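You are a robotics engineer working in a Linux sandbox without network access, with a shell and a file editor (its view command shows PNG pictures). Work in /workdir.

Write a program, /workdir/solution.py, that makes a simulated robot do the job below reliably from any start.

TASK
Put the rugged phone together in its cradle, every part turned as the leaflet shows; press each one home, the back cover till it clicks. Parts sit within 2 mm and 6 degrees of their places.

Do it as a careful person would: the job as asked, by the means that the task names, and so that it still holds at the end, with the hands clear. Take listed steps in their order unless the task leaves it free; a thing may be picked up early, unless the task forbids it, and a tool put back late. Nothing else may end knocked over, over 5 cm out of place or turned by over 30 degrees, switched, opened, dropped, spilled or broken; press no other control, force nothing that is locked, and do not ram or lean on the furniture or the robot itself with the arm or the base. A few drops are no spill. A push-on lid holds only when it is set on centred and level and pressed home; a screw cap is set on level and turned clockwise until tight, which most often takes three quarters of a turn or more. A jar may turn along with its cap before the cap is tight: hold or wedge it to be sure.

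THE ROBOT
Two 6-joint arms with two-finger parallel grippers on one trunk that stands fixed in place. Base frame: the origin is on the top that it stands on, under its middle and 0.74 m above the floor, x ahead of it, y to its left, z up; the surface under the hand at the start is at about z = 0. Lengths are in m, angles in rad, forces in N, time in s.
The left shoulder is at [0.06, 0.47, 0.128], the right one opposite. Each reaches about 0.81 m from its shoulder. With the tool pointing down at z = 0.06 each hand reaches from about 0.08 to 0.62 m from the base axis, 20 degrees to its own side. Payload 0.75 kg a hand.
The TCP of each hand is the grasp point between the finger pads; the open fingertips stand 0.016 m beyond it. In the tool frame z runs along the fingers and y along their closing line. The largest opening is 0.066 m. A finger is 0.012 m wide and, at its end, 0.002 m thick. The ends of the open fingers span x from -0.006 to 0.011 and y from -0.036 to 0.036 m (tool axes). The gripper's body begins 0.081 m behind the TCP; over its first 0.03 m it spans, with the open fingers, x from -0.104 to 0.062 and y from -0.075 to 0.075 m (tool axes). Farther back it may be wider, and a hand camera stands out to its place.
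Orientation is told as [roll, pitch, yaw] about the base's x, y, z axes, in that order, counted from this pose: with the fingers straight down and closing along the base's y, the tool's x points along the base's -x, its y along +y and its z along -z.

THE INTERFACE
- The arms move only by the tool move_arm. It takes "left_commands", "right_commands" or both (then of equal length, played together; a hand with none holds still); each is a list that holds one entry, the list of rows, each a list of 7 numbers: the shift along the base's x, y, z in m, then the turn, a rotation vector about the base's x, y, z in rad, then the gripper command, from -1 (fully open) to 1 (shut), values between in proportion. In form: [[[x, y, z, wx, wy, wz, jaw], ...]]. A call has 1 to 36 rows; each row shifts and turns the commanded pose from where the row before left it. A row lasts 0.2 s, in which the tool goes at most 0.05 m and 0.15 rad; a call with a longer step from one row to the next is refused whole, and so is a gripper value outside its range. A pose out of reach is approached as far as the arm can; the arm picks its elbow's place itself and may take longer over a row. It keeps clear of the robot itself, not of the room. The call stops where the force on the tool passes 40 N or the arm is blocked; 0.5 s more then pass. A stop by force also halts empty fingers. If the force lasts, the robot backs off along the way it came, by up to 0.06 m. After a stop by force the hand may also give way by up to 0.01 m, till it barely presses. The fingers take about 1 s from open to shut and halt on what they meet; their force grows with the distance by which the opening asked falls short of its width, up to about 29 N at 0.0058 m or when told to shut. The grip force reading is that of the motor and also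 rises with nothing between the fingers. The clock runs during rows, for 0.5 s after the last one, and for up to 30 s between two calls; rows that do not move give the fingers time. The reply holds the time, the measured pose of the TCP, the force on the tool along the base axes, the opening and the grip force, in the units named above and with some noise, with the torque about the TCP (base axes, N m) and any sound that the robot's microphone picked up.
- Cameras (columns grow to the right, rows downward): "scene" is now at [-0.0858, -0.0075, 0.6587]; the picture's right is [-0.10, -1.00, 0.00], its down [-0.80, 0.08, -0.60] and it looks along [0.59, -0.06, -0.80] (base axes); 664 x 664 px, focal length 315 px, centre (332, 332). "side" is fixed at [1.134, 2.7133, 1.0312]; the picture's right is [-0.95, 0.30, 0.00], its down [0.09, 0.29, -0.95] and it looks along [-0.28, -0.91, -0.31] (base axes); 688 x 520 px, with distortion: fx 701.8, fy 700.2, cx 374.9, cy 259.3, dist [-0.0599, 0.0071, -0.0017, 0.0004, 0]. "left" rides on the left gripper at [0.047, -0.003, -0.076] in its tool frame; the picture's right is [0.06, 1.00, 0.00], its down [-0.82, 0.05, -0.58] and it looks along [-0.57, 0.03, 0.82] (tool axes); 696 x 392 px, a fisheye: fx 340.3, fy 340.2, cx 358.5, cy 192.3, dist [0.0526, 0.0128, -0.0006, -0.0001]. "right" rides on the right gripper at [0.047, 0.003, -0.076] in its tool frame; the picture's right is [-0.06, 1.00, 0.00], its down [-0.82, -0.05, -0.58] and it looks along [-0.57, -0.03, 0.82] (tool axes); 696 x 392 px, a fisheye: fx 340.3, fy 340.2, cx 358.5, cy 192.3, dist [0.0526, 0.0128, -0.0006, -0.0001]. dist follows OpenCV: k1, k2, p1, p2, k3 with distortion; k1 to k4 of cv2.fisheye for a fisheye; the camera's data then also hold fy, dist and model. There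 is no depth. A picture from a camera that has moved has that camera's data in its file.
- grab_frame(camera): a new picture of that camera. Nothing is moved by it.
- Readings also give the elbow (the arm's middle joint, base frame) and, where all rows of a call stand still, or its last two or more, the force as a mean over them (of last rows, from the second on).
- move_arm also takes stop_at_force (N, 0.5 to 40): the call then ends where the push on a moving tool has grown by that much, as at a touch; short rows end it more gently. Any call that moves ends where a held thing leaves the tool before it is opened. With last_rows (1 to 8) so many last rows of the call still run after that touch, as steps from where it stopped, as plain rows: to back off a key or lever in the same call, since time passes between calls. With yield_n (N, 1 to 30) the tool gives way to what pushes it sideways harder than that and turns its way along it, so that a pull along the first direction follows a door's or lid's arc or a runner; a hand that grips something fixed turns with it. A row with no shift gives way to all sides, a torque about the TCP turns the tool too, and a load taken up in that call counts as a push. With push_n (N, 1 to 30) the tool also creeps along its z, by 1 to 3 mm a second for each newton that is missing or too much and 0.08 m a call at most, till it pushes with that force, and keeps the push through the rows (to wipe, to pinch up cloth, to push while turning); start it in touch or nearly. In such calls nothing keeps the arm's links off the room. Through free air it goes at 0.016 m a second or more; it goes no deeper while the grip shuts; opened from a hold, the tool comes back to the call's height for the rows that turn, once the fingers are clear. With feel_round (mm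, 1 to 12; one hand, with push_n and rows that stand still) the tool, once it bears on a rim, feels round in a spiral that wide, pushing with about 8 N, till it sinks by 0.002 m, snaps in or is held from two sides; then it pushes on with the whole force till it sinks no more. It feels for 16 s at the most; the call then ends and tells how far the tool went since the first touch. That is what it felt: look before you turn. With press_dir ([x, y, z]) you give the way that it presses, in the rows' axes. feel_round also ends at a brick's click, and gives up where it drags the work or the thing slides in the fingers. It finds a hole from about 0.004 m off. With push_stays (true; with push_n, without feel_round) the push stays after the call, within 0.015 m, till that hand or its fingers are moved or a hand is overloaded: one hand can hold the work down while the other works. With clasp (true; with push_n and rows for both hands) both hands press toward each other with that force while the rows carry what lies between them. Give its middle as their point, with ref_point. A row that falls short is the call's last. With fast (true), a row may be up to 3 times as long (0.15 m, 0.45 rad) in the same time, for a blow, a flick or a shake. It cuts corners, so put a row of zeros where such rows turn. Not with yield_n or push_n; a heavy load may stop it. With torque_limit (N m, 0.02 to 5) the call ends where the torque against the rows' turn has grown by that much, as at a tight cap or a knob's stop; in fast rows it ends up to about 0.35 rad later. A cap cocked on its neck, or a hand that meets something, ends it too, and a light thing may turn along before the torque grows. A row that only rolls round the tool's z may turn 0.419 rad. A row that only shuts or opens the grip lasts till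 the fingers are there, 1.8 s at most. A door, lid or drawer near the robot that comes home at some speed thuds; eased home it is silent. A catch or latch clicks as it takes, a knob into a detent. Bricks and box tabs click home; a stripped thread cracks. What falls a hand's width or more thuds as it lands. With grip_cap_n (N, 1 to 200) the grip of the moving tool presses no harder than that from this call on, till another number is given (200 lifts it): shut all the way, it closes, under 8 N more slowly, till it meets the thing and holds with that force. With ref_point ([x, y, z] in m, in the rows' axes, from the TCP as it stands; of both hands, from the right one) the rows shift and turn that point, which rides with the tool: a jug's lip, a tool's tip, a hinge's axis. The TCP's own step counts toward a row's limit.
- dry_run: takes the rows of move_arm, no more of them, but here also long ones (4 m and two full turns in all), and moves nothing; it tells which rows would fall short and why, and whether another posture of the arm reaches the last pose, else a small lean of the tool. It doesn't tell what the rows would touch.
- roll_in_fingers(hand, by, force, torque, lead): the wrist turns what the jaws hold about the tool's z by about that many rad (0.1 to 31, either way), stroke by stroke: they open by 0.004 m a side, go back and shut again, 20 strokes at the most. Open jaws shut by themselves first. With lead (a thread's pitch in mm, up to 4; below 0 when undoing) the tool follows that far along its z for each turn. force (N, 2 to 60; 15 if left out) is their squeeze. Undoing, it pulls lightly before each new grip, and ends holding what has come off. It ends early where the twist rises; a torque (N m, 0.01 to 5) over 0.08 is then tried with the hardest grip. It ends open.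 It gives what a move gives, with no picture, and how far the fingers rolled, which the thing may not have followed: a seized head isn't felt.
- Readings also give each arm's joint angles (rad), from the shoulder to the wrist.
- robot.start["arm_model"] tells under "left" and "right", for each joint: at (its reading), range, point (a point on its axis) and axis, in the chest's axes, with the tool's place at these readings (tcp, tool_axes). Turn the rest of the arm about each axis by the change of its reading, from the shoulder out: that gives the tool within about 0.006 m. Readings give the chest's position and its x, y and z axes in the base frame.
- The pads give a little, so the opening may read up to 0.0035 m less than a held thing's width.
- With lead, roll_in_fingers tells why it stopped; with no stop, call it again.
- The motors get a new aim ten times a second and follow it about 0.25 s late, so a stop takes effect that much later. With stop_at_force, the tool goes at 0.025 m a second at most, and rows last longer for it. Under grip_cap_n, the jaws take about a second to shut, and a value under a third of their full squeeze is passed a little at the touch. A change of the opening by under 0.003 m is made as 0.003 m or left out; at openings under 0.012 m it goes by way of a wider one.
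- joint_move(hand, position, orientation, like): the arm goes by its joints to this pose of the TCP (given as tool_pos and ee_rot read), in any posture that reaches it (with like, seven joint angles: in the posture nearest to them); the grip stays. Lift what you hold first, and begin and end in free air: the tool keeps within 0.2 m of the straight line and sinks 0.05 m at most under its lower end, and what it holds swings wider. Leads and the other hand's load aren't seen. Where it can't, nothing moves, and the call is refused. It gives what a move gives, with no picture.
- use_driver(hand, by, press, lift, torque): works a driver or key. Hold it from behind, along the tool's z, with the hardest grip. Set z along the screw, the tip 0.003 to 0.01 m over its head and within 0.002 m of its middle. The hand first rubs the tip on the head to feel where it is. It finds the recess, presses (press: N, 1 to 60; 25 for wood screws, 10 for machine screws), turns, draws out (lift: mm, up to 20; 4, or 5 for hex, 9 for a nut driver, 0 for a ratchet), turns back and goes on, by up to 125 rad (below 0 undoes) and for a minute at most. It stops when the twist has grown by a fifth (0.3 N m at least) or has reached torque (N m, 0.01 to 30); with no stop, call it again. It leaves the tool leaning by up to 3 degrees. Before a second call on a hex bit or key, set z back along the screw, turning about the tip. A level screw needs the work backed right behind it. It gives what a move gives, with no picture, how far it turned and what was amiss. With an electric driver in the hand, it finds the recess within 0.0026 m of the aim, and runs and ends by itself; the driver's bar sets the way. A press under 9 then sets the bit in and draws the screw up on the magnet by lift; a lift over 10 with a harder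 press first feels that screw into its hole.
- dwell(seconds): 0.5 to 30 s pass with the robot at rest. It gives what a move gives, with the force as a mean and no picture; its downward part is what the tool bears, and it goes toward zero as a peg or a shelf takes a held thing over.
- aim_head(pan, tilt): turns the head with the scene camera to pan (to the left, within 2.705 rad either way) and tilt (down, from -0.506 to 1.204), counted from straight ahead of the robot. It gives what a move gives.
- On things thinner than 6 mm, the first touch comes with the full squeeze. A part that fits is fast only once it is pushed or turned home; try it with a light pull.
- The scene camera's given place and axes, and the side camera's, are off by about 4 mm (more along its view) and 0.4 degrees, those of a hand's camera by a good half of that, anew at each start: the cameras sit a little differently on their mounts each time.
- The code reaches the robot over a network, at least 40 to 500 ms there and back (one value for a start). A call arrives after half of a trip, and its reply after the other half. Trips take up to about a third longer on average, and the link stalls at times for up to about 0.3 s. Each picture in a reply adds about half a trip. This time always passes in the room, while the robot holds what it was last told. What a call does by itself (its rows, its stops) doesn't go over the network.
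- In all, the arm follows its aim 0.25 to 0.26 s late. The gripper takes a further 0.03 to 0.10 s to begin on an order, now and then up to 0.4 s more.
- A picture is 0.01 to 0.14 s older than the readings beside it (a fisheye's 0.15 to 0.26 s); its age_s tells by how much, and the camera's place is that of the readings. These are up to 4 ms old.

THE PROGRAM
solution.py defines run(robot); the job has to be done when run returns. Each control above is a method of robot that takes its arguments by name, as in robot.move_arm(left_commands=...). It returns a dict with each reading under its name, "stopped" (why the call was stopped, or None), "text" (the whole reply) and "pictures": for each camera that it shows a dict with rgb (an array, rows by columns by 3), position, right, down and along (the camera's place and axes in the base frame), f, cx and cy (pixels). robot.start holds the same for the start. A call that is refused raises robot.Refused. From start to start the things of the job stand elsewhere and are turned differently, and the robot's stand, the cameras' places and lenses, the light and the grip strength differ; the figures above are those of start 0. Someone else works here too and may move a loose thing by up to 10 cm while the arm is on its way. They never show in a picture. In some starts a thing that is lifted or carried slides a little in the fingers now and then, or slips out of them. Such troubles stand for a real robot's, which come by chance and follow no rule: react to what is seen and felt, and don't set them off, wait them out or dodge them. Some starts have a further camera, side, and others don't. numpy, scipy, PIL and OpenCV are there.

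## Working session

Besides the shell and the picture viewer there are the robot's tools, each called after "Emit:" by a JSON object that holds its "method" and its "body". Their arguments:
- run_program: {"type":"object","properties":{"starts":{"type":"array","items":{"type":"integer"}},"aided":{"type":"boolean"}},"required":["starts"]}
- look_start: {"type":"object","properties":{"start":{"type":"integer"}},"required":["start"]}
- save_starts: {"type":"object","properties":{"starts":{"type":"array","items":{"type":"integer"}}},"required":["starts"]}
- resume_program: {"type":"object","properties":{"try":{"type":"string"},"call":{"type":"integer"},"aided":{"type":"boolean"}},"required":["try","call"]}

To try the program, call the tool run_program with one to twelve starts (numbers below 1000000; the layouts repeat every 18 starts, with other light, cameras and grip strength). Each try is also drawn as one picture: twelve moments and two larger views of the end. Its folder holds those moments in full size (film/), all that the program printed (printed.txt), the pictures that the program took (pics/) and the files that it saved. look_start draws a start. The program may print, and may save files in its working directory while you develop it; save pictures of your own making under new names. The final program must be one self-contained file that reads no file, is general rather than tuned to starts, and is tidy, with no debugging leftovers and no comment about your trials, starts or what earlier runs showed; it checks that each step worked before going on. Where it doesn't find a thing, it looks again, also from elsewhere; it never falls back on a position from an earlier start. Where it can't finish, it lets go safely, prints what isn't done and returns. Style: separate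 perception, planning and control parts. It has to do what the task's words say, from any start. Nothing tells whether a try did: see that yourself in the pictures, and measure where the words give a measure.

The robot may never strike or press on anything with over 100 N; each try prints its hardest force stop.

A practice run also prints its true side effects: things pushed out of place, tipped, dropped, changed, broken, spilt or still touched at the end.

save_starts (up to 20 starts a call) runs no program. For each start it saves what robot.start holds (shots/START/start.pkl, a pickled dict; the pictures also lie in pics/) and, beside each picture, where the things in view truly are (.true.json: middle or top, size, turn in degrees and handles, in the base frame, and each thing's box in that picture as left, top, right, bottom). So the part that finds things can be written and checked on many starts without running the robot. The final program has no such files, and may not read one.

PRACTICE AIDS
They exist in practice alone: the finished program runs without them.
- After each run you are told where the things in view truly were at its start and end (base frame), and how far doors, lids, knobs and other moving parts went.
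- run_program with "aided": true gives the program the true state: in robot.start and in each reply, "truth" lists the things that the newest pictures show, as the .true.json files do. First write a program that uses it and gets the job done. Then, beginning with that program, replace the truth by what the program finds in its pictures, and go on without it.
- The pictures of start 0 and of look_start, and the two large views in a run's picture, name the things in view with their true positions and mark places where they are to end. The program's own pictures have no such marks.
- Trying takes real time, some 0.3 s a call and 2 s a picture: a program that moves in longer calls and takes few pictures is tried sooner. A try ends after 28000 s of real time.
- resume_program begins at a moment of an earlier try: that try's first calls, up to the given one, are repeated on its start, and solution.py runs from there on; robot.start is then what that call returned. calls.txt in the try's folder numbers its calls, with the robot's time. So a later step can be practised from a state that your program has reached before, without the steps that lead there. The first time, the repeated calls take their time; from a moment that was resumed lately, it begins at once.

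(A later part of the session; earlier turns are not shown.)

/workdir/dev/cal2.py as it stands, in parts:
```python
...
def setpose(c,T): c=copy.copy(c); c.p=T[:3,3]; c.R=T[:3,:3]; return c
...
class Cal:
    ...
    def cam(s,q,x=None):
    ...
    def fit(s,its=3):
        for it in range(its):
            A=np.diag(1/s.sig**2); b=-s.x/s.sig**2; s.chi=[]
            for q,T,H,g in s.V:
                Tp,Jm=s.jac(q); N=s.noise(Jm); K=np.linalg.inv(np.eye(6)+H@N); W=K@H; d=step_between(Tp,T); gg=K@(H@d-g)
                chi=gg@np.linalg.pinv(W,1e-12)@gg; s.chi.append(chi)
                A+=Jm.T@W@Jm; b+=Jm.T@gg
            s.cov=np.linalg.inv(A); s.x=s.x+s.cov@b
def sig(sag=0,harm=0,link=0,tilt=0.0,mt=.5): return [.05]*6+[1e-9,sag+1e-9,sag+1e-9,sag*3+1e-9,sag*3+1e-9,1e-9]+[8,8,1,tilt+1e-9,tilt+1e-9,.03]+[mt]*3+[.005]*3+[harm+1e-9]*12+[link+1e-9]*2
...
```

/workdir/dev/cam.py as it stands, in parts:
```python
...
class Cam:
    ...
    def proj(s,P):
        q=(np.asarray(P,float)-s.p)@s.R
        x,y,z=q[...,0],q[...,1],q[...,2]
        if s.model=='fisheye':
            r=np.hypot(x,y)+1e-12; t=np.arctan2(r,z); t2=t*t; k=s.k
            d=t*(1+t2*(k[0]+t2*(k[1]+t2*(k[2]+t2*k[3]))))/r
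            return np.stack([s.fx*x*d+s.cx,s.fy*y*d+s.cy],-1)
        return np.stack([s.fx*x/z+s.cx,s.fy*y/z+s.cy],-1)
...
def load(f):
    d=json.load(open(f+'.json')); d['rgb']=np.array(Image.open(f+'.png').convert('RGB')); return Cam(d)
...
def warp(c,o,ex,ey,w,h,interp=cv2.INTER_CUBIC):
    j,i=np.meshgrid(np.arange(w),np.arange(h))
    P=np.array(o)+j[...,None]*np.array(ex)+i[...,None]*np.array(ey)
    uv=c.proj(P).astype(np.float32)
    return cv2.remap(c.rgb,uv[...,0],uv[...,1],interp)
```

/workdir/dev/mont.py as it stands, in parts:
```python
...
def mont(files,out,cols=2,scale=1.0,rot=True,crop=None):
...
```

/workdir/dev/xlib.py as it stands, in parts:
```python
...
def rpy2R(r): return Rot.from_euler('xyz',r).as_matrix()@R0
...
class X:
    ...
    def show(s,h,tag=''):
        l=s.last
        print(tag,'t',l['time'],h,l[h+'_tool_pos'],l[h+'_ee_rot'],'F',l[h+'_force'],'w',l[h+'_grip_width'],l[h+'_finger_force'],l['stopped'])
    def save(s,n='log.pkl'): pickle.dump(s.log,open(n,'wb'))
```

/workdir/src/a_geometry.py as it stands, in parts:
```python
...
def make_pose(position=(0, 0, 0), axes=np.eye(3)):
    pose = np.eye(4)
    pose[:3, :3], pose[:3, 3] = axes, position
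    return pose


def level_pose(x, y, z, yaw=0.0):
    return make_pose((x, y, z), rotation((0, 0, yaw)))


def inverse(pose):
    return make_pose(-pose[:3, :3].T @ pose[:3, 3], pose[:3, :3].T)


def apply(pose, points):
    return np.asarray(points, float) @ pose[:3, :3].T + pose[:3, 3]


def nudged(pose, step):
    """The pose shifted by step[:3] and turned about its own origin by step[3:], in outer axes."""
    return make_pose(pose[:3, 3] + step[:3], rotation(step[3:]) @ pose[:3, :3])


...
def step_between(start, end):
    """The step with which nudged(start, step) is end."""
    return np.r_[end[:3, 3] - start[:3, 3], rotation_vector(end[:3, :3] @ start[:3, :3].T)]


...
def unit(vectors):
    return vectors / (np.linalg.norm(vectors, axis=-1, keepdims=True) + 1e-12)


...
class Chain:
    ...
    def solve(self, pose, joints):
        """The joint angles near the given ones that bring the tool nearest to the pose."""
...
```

```bash
cd /workdir/dev; cat > views0.py <<'E'
from cal2 import *
from cam import warp
from PIL import Image,ImageDraw
out=pickle.load(open('cal2.pkl','rb'))
VV=[]
for st_i,runs in((0,('003_start0','004_start0','006_start0')),(6,('006_start6',))):
  st=pickle.load(open('../shots/%d/start.pkl'%st_i,'rb')); Cs={}
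  for h in('left','right'):
    ch,base,mount,V,order,_=out['006_start%d'%st_i,h]; C=Cal(ch,base,mount,sig(0,.005,0,.005,1)); C.V=V; C.fit(5); Cs[h]=C
  for run in runs:
    last=st
    for tag,rep in pickle.load(open('../runs/%s/log.pkl'%run,'rb')):
        if tag[0]=='snap':
            h=tag[1]
            if h not in Cs: continue
            ch=Cs[h].c; q=ch.solve(make_pose(1000*np.array(last[h+'_tool_pos']),rpy2R(last[h+'_ee_rot'])),np.array(last[h+'_joint angles'])[ch.JOINTS])
            T=Cs[h].cam(q); VV.append(dict(start=st_i,run=run,hand=h,tag=tag[2],pic=rep['pictures'][h],pose=T,width=last[h+'_grip_width']*1000,mount=Cs[h].mount))
        elif 'left_tool_pos' in rep: last=rep
pickle.dump(VV,open('views0.pkl','wb'))
for i,v in enumerate(VV):
    if v['run']=='004_start0': print(i,v['hand'],v['tag'],v['pose'][:3,3],end='; ')
print(len(VV))
E
python views0.py
```

```text
12 left panel [-143.41  214.55  248.75]; 13 left panel [-134.28  213.93  249.7 ]; 14 left panel [-44.92 167.79 167.01]; 15 left panel [-147.58  165.45  178.92]; 16 right panel [151.99 192.37 255.09]; 17 right panel [149.95 191.76 253.93]; 18 right panel [ 96.93 168.93 214.66]; 19 right panel [145.69 165.62 181.19]; 20 right charging board [146.86  96.56 158.67]; 21 right charging board [178.38 109.2  155.54]; 22 right coin motor [ 82.43  86.94 143.41]; 23 right coin motor [103.68  91.19 172.4 ]; 24 right rugged battery [103.57  88.04 181.55]; 25 right rugged battery [102.88  87.48 177.32]; 26 right loudspeaker [141.9   -4.26 166.39]; 27 right loudspeaker [171.2   16.36 160.05]; 28 right earphone socket [151.87 -75.06 165.22]; 29 right earphone socket [181.28 -53.66 161.26]; 30 right cover [264.29  -5.86 217.55]; 31 right cover [326.63  -1.69 153.83]; 32 left card reader [-36.6   92.48 142.18];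 33 left card reader [-40.15  88.63 181.87]; 34 left shield can [-89.38 112.3  152.9 ]; 35 left shield can [-118.82  129.46  154.72]; 36 left phone main board [-159.16   88.39  153.66]; 37 left phone main board [-189.03  106.09  159.17]; 38 left storage module [-219.58  109.68  158.43]; 39 left storage module [-250.56  126.14  160.69]; 40 left wide camera [-207.2    26.97  160.43]; 41 left wide camera [-241.     47.12  162.18]; 42 left main camera [-142.12  -10.49  160.81]; 43 left main camera [-172.52    7.02  162.49]; 44 left earpiece [-222.42  -46.51  160.12]; 45 left earpiece [-248.65  -25.79  159.6 ]; 46 left front camera [-151.08  -75.04  157.29]; 47 left front camera [-182.43  -54.33  159.91]; 48 left frame [-47.36 -25.12 150.94]; 49 left frame [  5.03 -22.86 149.71]; 50 left frame [ 60.35 -26.12 154.31]; 51 left frame [ 15.83 -17.32 132.32]; 52 left frame [-44.01 -17.58 144.38]; 53 left frame [-102.18  -16.22  133.57]; 54 left frame [ -3.32 -10.21 165.48]; 55 left frame [  6.47 -19.84 206.8 ]; 144
```

```bash
cd /workdir/dev; cat > parts0.py <<'E'
from cal2 import *
from cam import warp
from PIL import Image,ImageDraw
VV=pickle.load(open('views0.pkl','rb'))
def truth(k):
    T={t['name']:t for t in json.load(open('../shots/%d/pics/000_scene.true.json'%k))['things']}; o=T['phone frame']['centre']
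    return {n:(level_pose(-(t['centre'][1]-o[1])*1000,(t['centre'][0]-o[0])*1000,t['foot_top_z'][0]*1000,np.radians(t['yaw']+90)),np.array(t['size'])*1000) for n,t in T.items()}
TR={k:truth(k) for k in(0,6)}
def best(name,n=5):
    o=[]
    for i,v in enumerate(VV):
        if name not in TR[v['start']]: continue
        T,s=TR[v['start']][name]; c=setpose(Cam(v['pic']),v['pose']); p=apply(T,(0,0,s[2])); uv=c.proj(p); x,y=695-uv[0],391-uv[1]
        if v['width']>60 and 20<x<676 and 20<y<372 and (y>275 or 235<x<440): o.append((np.linalg.norm(p-c.p)**2/(c.p[2]-p[2]),i,c,T,s))
    return sorted(o,key=lambda a:a[0])[:n]
def sheet(names,S,sc,n=5,dz={}):
    W=Image.new('RGB',(S[0]*n,S[1]*len(names)))
    for r,name in enumerate(names):
        for k,(d,i,c,T,s) in enumerate(best(name,n)):
            z=s[2]+dz.get(name,0); o=apply(T,(-S[0]/2/sc,S[1]/2/sc,z))
            im=Image.fromarray(warp(c,o,T[:3,0]/sc,-T[:3,1]/sc,*S)); D=ImageDraw.Draw(im)
            for a in(-1,1):
                for b in(-1,1): x,y=S[0]/2+a*s[0]/2*sc,S[1]/2+b*s[1]/2*sc; D.ellipse((x-1.5,y-1.5,x+1.5,y+1.5),fill=(255,0,255))
            D.text((2,2),'%s %d'%(name,i),fill=(255,255,0)); W.paste(im,(k*S[0],r*S[1]))
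    return W
if __name__=='__main__':
    sheet(['storage module','card reader','shield can','wide camera','main camera'],(300,300),10).save('/tmp/a.png')
    sheet(['earpiece','front camera','earphone socket','coin motor'],(300,300),10).save('/tmp/b.png')
E
python parts0.py
```

```text
(no output)
```

View /tmp/a.png

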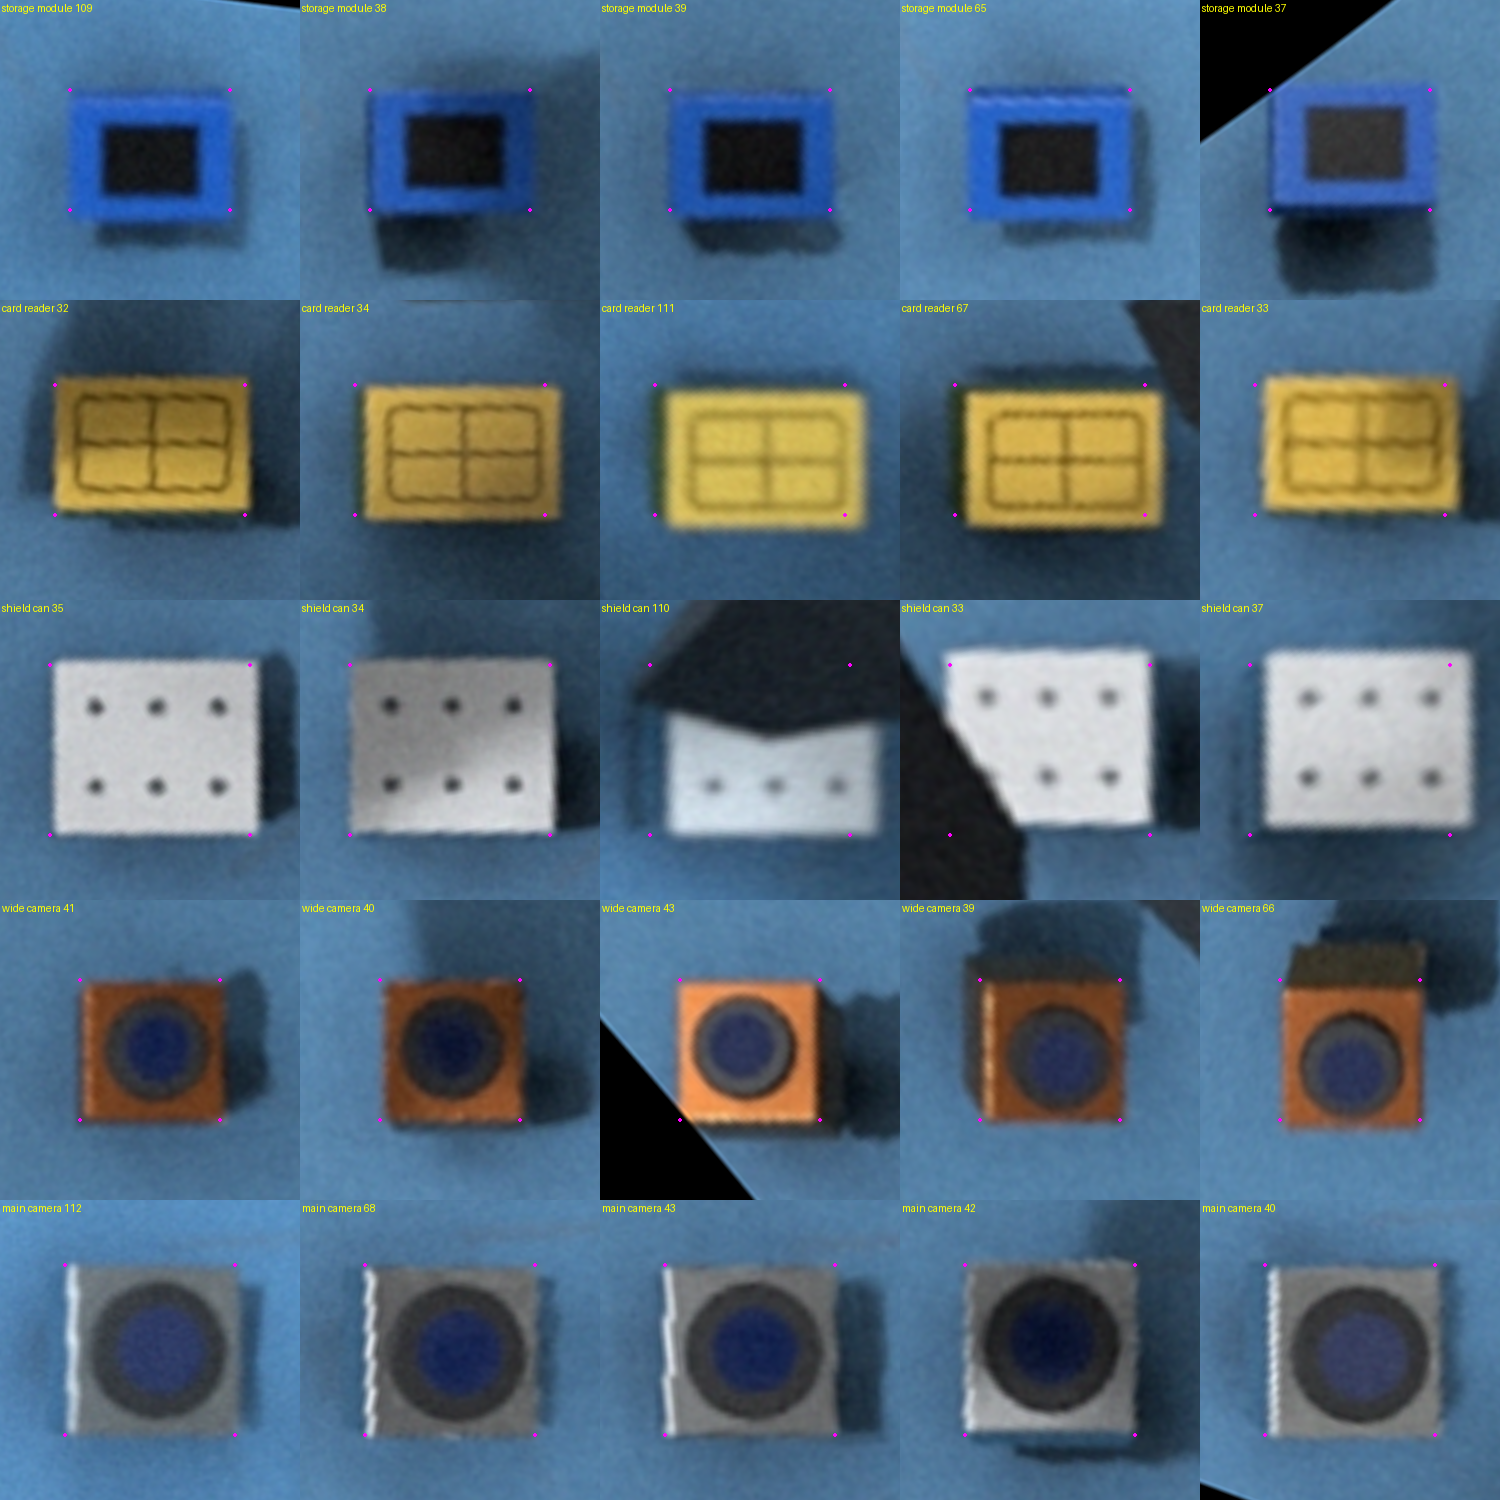

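View /tmp/b.png

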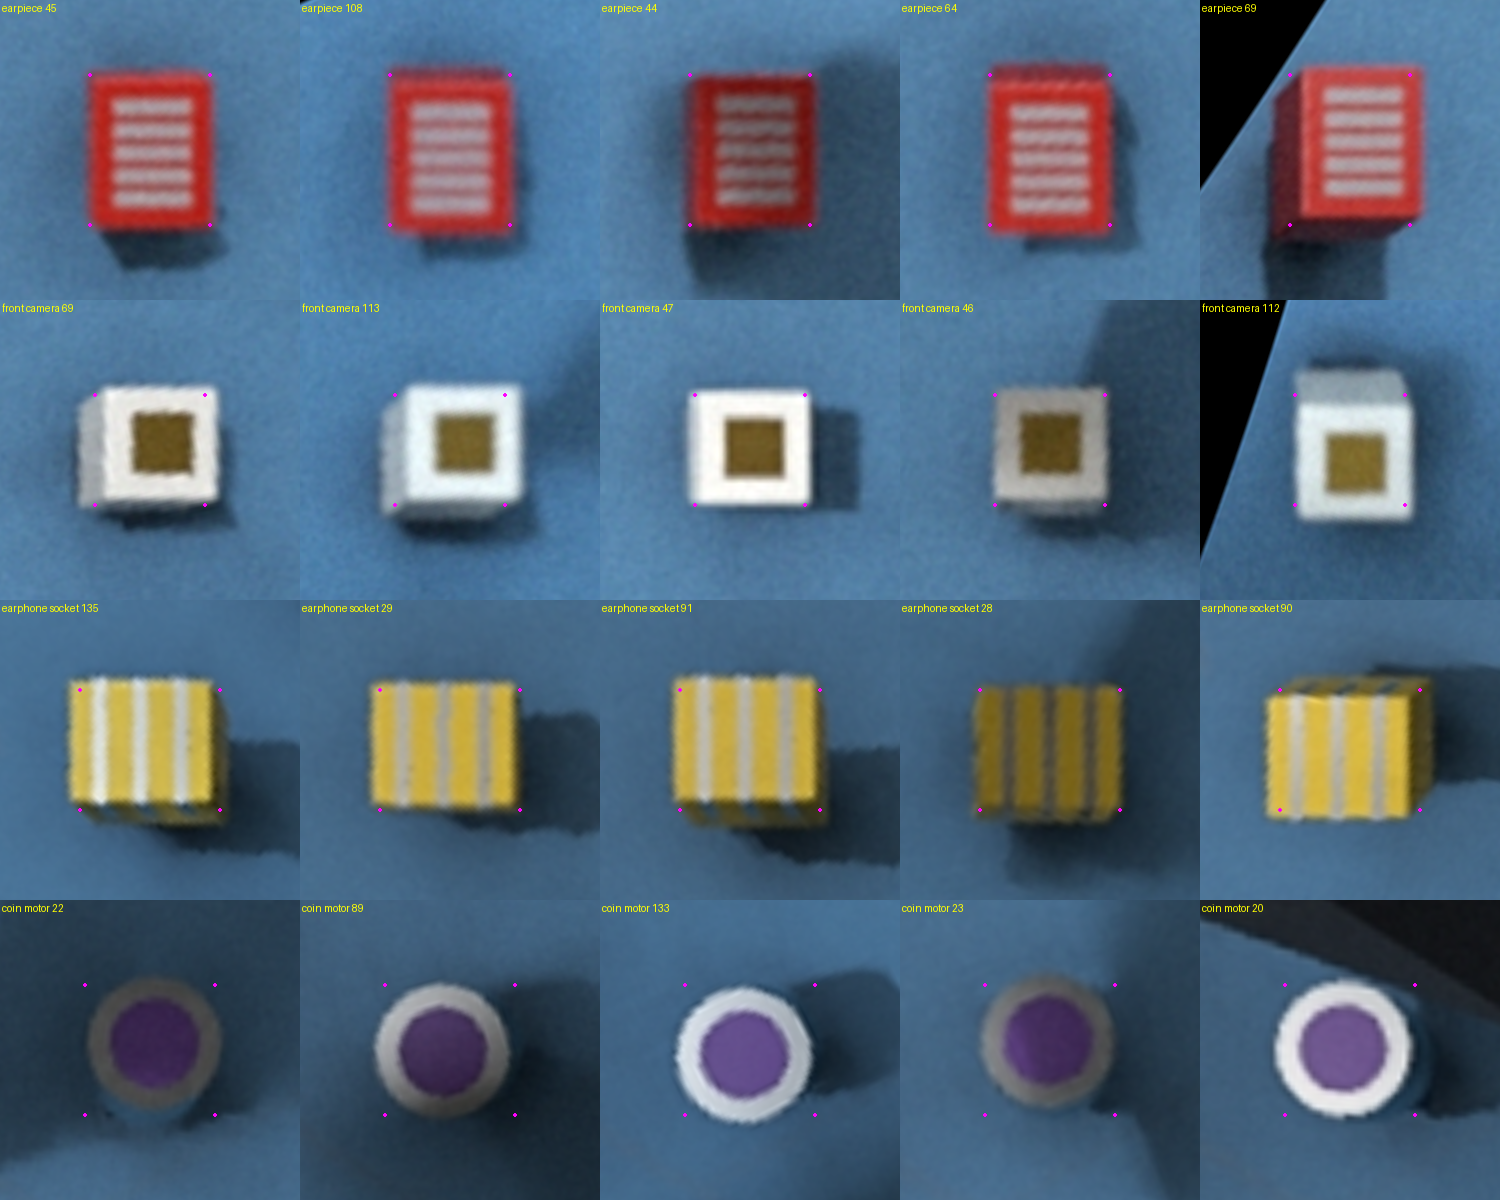

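```bash
cd /workdir/dev; python - <<'E'
from parts0 import *
dz={n:1.2 for n in TR[0]}; dz['back cover']=-8
a=sheet(['phone main board'],(380,640),10,4,dz); b=sheet(['charging board'],(220,480),10,4,dz); c=sheet(['loudspeaker'],(260,360),10,3,dz)
W=Image.new('RGB',(1660,1120)); W.paste(a,(0,0)); W.paste(b,(0,640)); W.paste(c,(880,640)); W.save('/tmp/a.png')
a=sheet(['rugged battery'],(480,400),6,3,dz); b=sheet(['back cover'],(800,400),4,4,dz)
W=Image.new('RGB',(1600,1200)); W.paste(a,(0,0)); W.paste(b,(0,400)); W.paste(b,(-1600,800)); W.save('/tmp/b.png')
E
```

```text
(no output)
```

View /tmp/a.png

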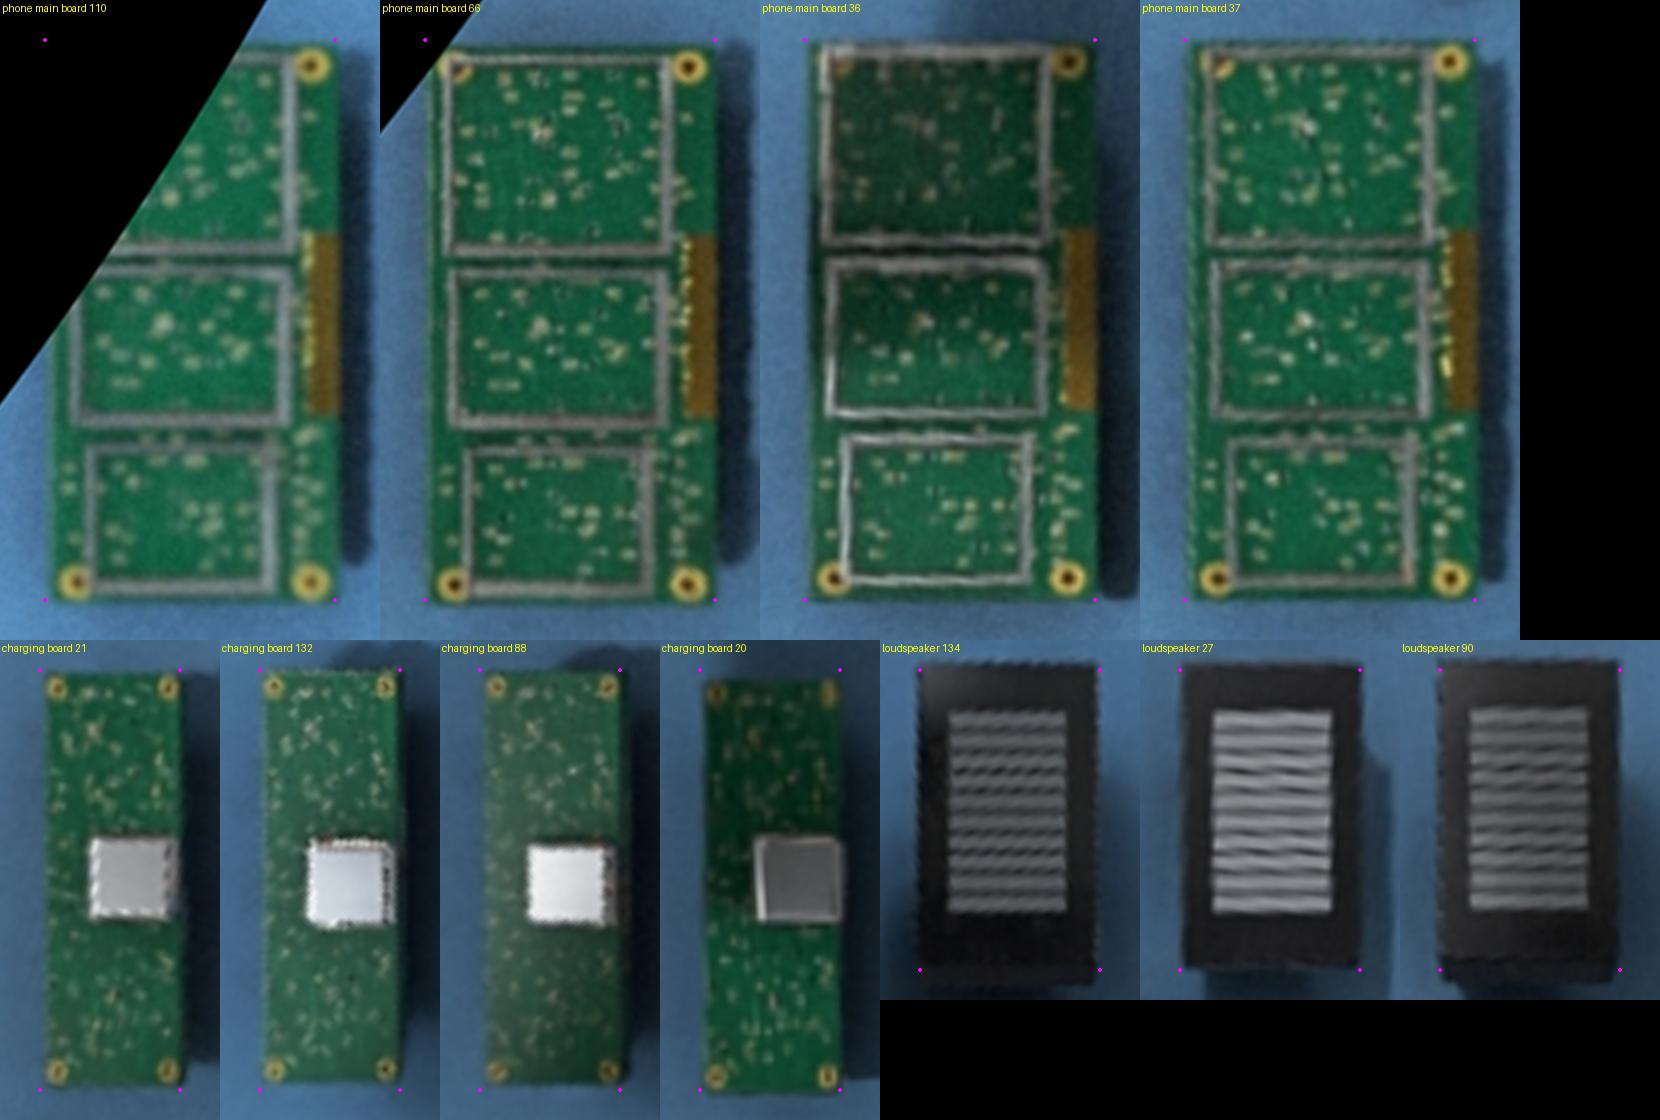

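View /tmp/b.png

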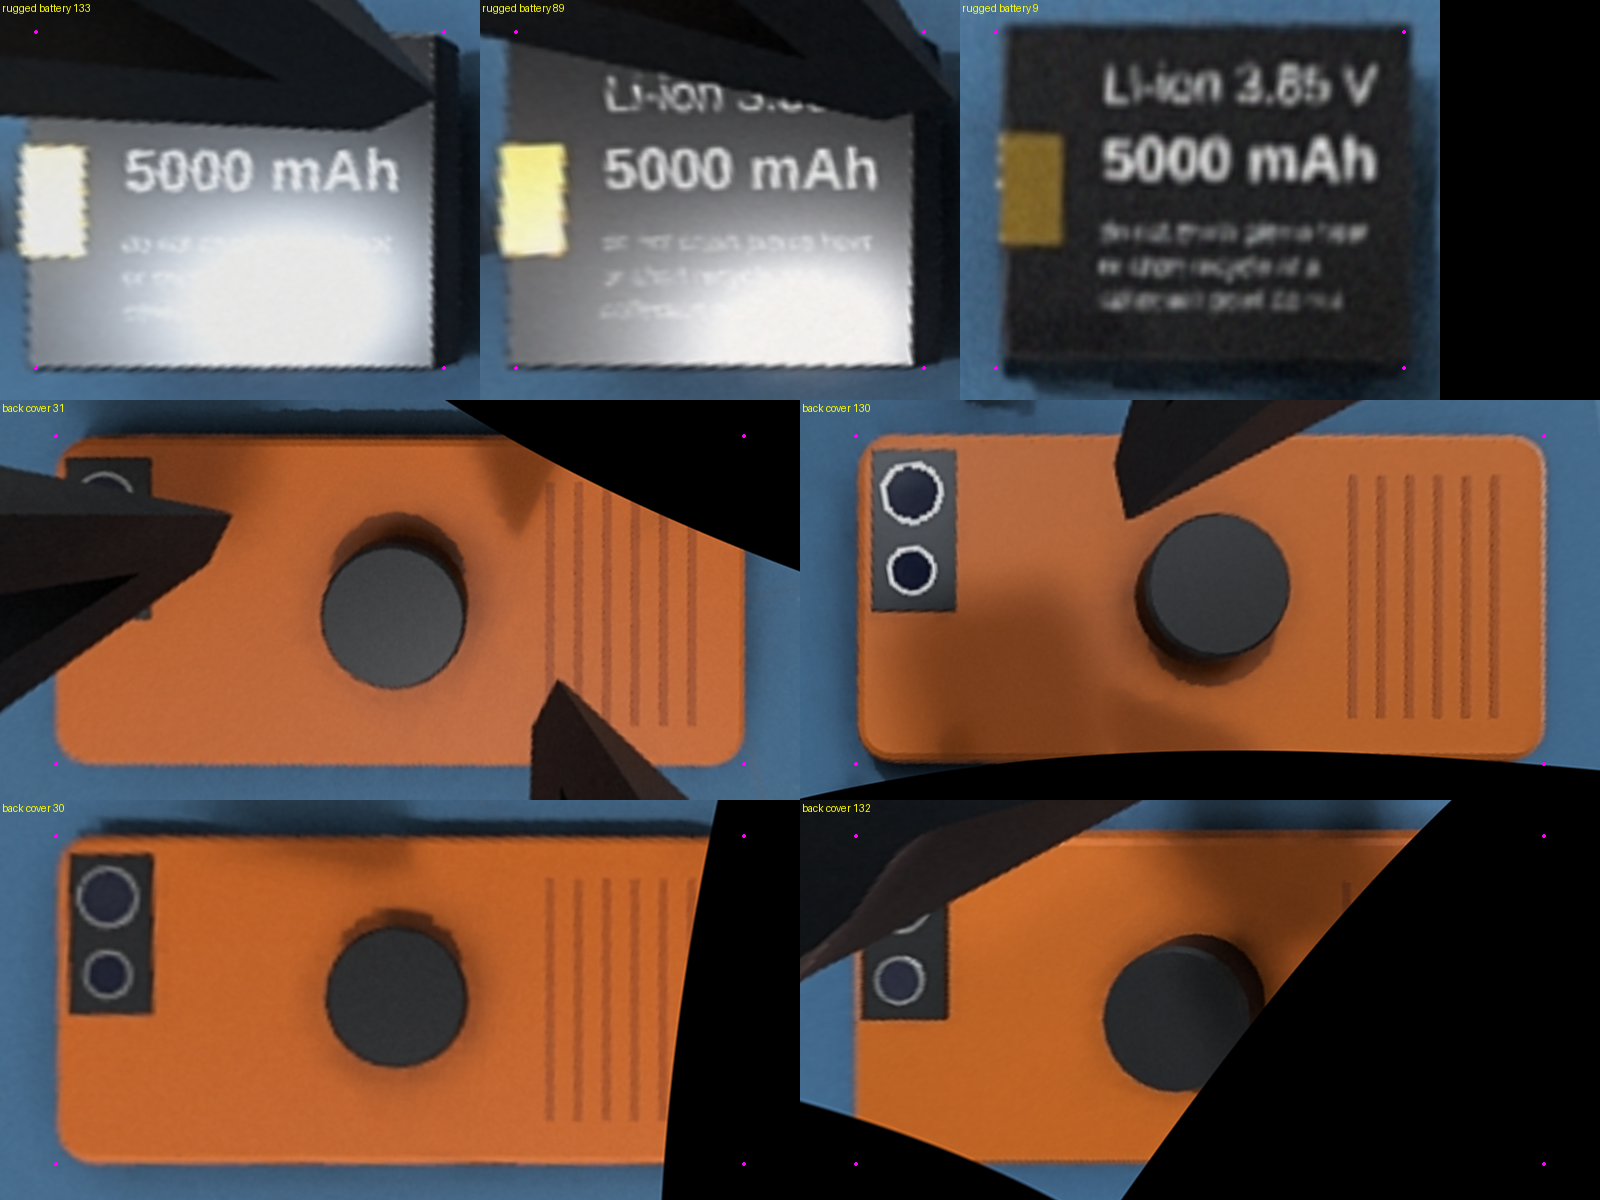

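```bash
cd /workdir/src; cat > c_vision.py <<'E'
# ======================================================================================
# Perception: cameras and edges
# ======================================================================================


class View:
    """A picture with its lens, placed in the world."""

    def __init__(self, picture, pose):
        self.picture, self.pose = picture, pose
        self.image = np.asarray(picture["rgb"], np.float32)
        self.focal = np.array([picture["f"], picture.get("fy", picture["f"])])
        self.centre = np.array([picture["cx"], picture["cy"]])
        self.fisheye = picture.get("model") == "fisheye"
        self.distortion = np.array(picture.get("dist", np.zeros(5)), float)
        self.clear = np.zeros(self.image.shape[:2], np.uint8)
        self.clear[4:-4, 4:-4] = 1

    @property
    def position(self):
        return self.pose[:3, 3]

    def at(self, pose):
        view = View.__new__(View)
        view.__dict__.update(self.__dict__, pose=pose)
        return view

    def project(self, points):
        local = (np.asarray(points, float) - self.position) @ self.pose[:3, :3]
        k = self.distortion
        if self.fisheye:
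            radius = np.hypot(local[..., 0], local[..., 1]) + 1e-9
            angle = np.arctan2(radius, local[..., 2])
            s = np.minimum(angle, 1.6) ** 2
            scale = angle * (1 + s * (k[0] + s * (k[1] + s * (k[2] + s * k[3])))) / radius
        else:
            depth = np.maximum(local[..., 2], 1.0)
            s = np.minimum((local[..., 0] ** 2 + local[..., 1] ** 2) / depth ** 2, 2.0)
            scale = (1 + s * (k[0] + s * (k[1] + s * k[4]))) / depth
        return local[..., :2] * scale[..., None] * self.focal + self.centre

    def sample(self, pixels, image=None):
        pixels = np.asarray(pixels, np.float32)
        grid = pixels.reshape(len(pixels), -1, 2)
        values = cv2.remap(self.image if image is None else image, grid, None, cv2.INTER_LINEAR)
        return values.reshape(pixels.shape[:-1] + values.shape[2:])

    def shows(self, pixels):
        return self.sample(pixels, self.clear) > 0

    def hide(self, outline):
        """Marks what lies behind a closed outline in space as unseen."""
        corners = np.asarray(outline, float)
        points = np.linspace(corners, np.roll(corners, -1, 0), 12, axis=1).reshape(-1, 3)
        pixels = [self.project(points).round().astype(np.int32)]
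        cv2.fillPoly(self.clear, pixels, 0)
        cv2.polylines(self.clear, pixels, True, 0, 7)

    def flatten(self, plane, size, scale):
        """The picture laid onto a plane around its origin, and which pixels of that are seen."""
        x, y = (np.arange(-int(s * scale / 2), int(s * scale / 2) + 1) / scale for s in size)
        grid = np.stack(np.broadcast_arrays(x[None], y[:, None], 0.0), -1)
        pixels = self.project(apply(plane, grid))
        return self.sample(pixels), self.shows(pixels)


@dataclass
class Edges:
    """Points on edges. contrast is the colour's change outwards, or zero where any will do."""
    points: np.ndarray
    tangents: np.ndarray
    outwards: np.ndarray
    contrast: np.ndarray
    weights: np.ndarray

    @staticmethod
    def along(start, end, outwards, contrast=(0, 0, 0), weight=1.0, pitch=1.2, margin=0.8):
        start, end = np.array(start, float), np.array(end, float)
        length, tangent = np.linalg.norm(end - start), unit(end - start)
        count = max(1, int((length - 2 * margin) / pitch))
        reach = margin + (np.arange(count) + 0.5) / count * (length - 2 * margin)
        return Edges(start + reach[:, None] * tangent, *(np.tile(np.array(v, float), (count, 1))
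                     for v in (tangent, outwards, contrast)), np.full(count, weight))

    @staticmethod
    def join(pieces):
        return Edges(*(np.concatenate(column) for column in zip(*(vars(p).values() for p in pieces))))

    def __getitem__(self, chosen):
        return Edges(*(column[chosen] for column in vars(self).values()))

    def placed(self, pose):
        turn = pose[:3, :3].T
        return Edges(apply(pose, self.points), self.tangents @ turn, self.outwards @ turn,
                     self.contrast, self.weights)


def behind(view, points, solids):
    """Which points are hidden by a solid, given as the pose of its foot and its size."""
    hidden = np.zeros(len(points), bool)
    for pose, size in solids:
        local = inverse(pose)
        eye, half = apply(local, view.position), np.array(size[:2]) / 2 + 1.0
        way = apply(local, points) - eye + 1e-9
        near, far = (np.r_[-half, 0.0] - eye) / way, (np.r_[half, size[2] + 0.5] - eye) / way
        enters, leaves = np.minimum(near, far).max(1), np.maximum(near, far).min(1)
        hidden |= (enters < leaves) & (enters < 1)
    return hidden


def trace(view, edges, reach):
    """Seeks each edge within so many pixels: where it lies, its normal, and whether it is there."""
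    pixels = view.project(edges.points)
    tangents = unit(view.project(edges.points + 0.1 * edges.tangents) - pixels)
    normals = tangents[:, ::-1] * (1, -1)
    normals *= np.sign(((view.project(edges.points + 0.1 * edges.outwards) - pixels) * normals).sum(1))[:, None]
    across = np.arange(-reach - 2.5, reach + 2.51, 0.25)
    strip = (pixels[:, None, None] + normals[:, None, None] * across[:, None, None]
             + tangents[:, None, None] * np.array([-1.5, -0.5, 0.5, 1.5])[:, None])
    slope = 4 * gaussian_filter1d(view.sample(strip).mean(2), 2.5, axis=1, order=1)
    directed = np.einsum("nsc,nc->ns", slope, unit(edges.contrast))
    strength = np.where(edges.contrast.any(1)[:, None], directed, np.linalg.norm(slope, axis=2))
    peaks = (strength > np.roll(strength, 1, 1)) & (strength >= np.roll(strength, -1, 1)) & (abs(across) <= reach)
    rating = np.where(peaks, strength, 0) * np.exp(-(across / reach) ** 2)
    rows, best = np.arange(len(pixels)), np.clip(rating.argmax(1), 1, len(across) - 2)
    before, top, after = (strength[rows, best + k] for k in (-1, 0, 1))
    offsets = across[best] + 0.125 * (before - after) / np.minimum(before - 2 * top + after, -1e-6)
    found = (rating[rows, best] > 0) & (top > 5.0)
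    return pixels + normals * np.clip(offsets, -reach, reach)[:, None], normals, found


@dataclass
class Fit:
    """A fitted pose, what the pictures alone tell about it, and how much of the model they show."""
    pose: np.ndarray
    covariance: np.ndarray
    information: np.ndarray
    pull: np.ndarray
    seen: float
    agreement: float


def fit_edges(scene, pose, covariance, reaches, moves_camera=False):
    """Moves a pose until edges lie on those in the pictures; scene(pose) lists views with their edges."""
    prior, stiffness = pose, np.linalg.inv(covariance)
    sign = -1.0 if moves_camera else 1.0
    for reach in reaches:
        matches, expected, start = [], 0.0, pose
        for view, edges in scene(pose):
            edges = edges[view.shows(view.project(edges.points))] if len(edges.points) else edges
            if len(edges.points):
                targets, normals, found = trace(view, edges, reach)
                matches.append((view, edges[found], targets[found], normals[found]))
                expected += edges.weights.sum()
        for _ in range(4):
            information, pull, agreeing = np.zeros((6, 6)), np.zeros(6), 0.0
            change = pose @ inverse(start)
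            for view, edges, targets, normals in matches:
                view = view.at(change @ view.pose) if moves_camera else view
                points = edges.points if moves_camera else apply(change, edges.points)
                pixels = view.project(points[:, None] + np.r_[np.zeros((1, 3)), 0.01 * np.eye(3)])
                misses = np.einsum("nkp,np->nk", targets[:, None] - pixels, normals)
                miss, slopes = misses[:, 0], (misses[:, :1] - misses[:, 1:]) / 0.01
                slopes = sign * np.c_[slopes, np.cross(points - pose[:3, 3], slopes)]
                weights = edges.weights / (1 + (4 * miss / reach) ** 2) / (0.45 * reach) ** 2
                information += slopes.T @ (slopes * weights[:, None])
                pull += slopes.T @ (weights * miss)
                agreeing += edges.weights[abs(miss) < 0.9].sum()
            step = np.linalg.solve(information + stiffness, pull + stiffness @ step_between(pose, prior))
            pose, pull = nudged(pose, step), pull - information @ step
    return Fit(pose, np.linalg.inv(information + stiffness), information, pull, expected,
               agreeing / max(expected, 1e-6))


E
cat > b_model.py <<'E'
# ======================================================================================
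# The phone, as the leaflet shows it
# ======================================================================================

E
cat > /workdir/dev/pm.py <<'E'
import sys; sys.path.insert(0,'/workdir/src')
exec(open('/workdir/src/a_geometry.py').read()); exec(open('/workdir/src/c_vision.py').read())
import pickle,json
from PIL import Image,ImageDraw
np.set_printoptions(suppress=True,linewidth=200,precision=2)
VV=pickle.load(open('/workdir/dev/views0.pkl','rb'))
def finger_outline(w,s):
    pts=np.array([(-5,0,0),(5,0,0),(5,1.7,0),(12.5,18,-37),(16,22,-38),(16,150,-38),(-200,150,-60),(-200,8,-80),(-30,7,-70)],float)
    return (pts+(0,w/2,0))*(1,s,1)
def mk(v):
    V=View(v['pic'],v['pose']); tip=v['pose']@inverse(v['mount'])@make_pose((4,0,16))
    for s in(-1,1): V.hide(apply(tip,finger_outline(v['width'],s)))
    return V
if __name__=='__main__':
    from mont import mont
    ims=[]
    for i in [56,58,59,61,78,80,82,83]:
        V=mk(VV[i]); ims.append((V.image*np.where(V.clear[...,None]>0,1,np.array([1,.5,.5]))+(V.clear[...,None]==0)*np.array([40,0,0])).clip(0,255).astype(np.uint8))
    mont(ims,'/tmp/a.png',2,1)
E
cd ../dev; python pm.py
```

```text
(no output)
```

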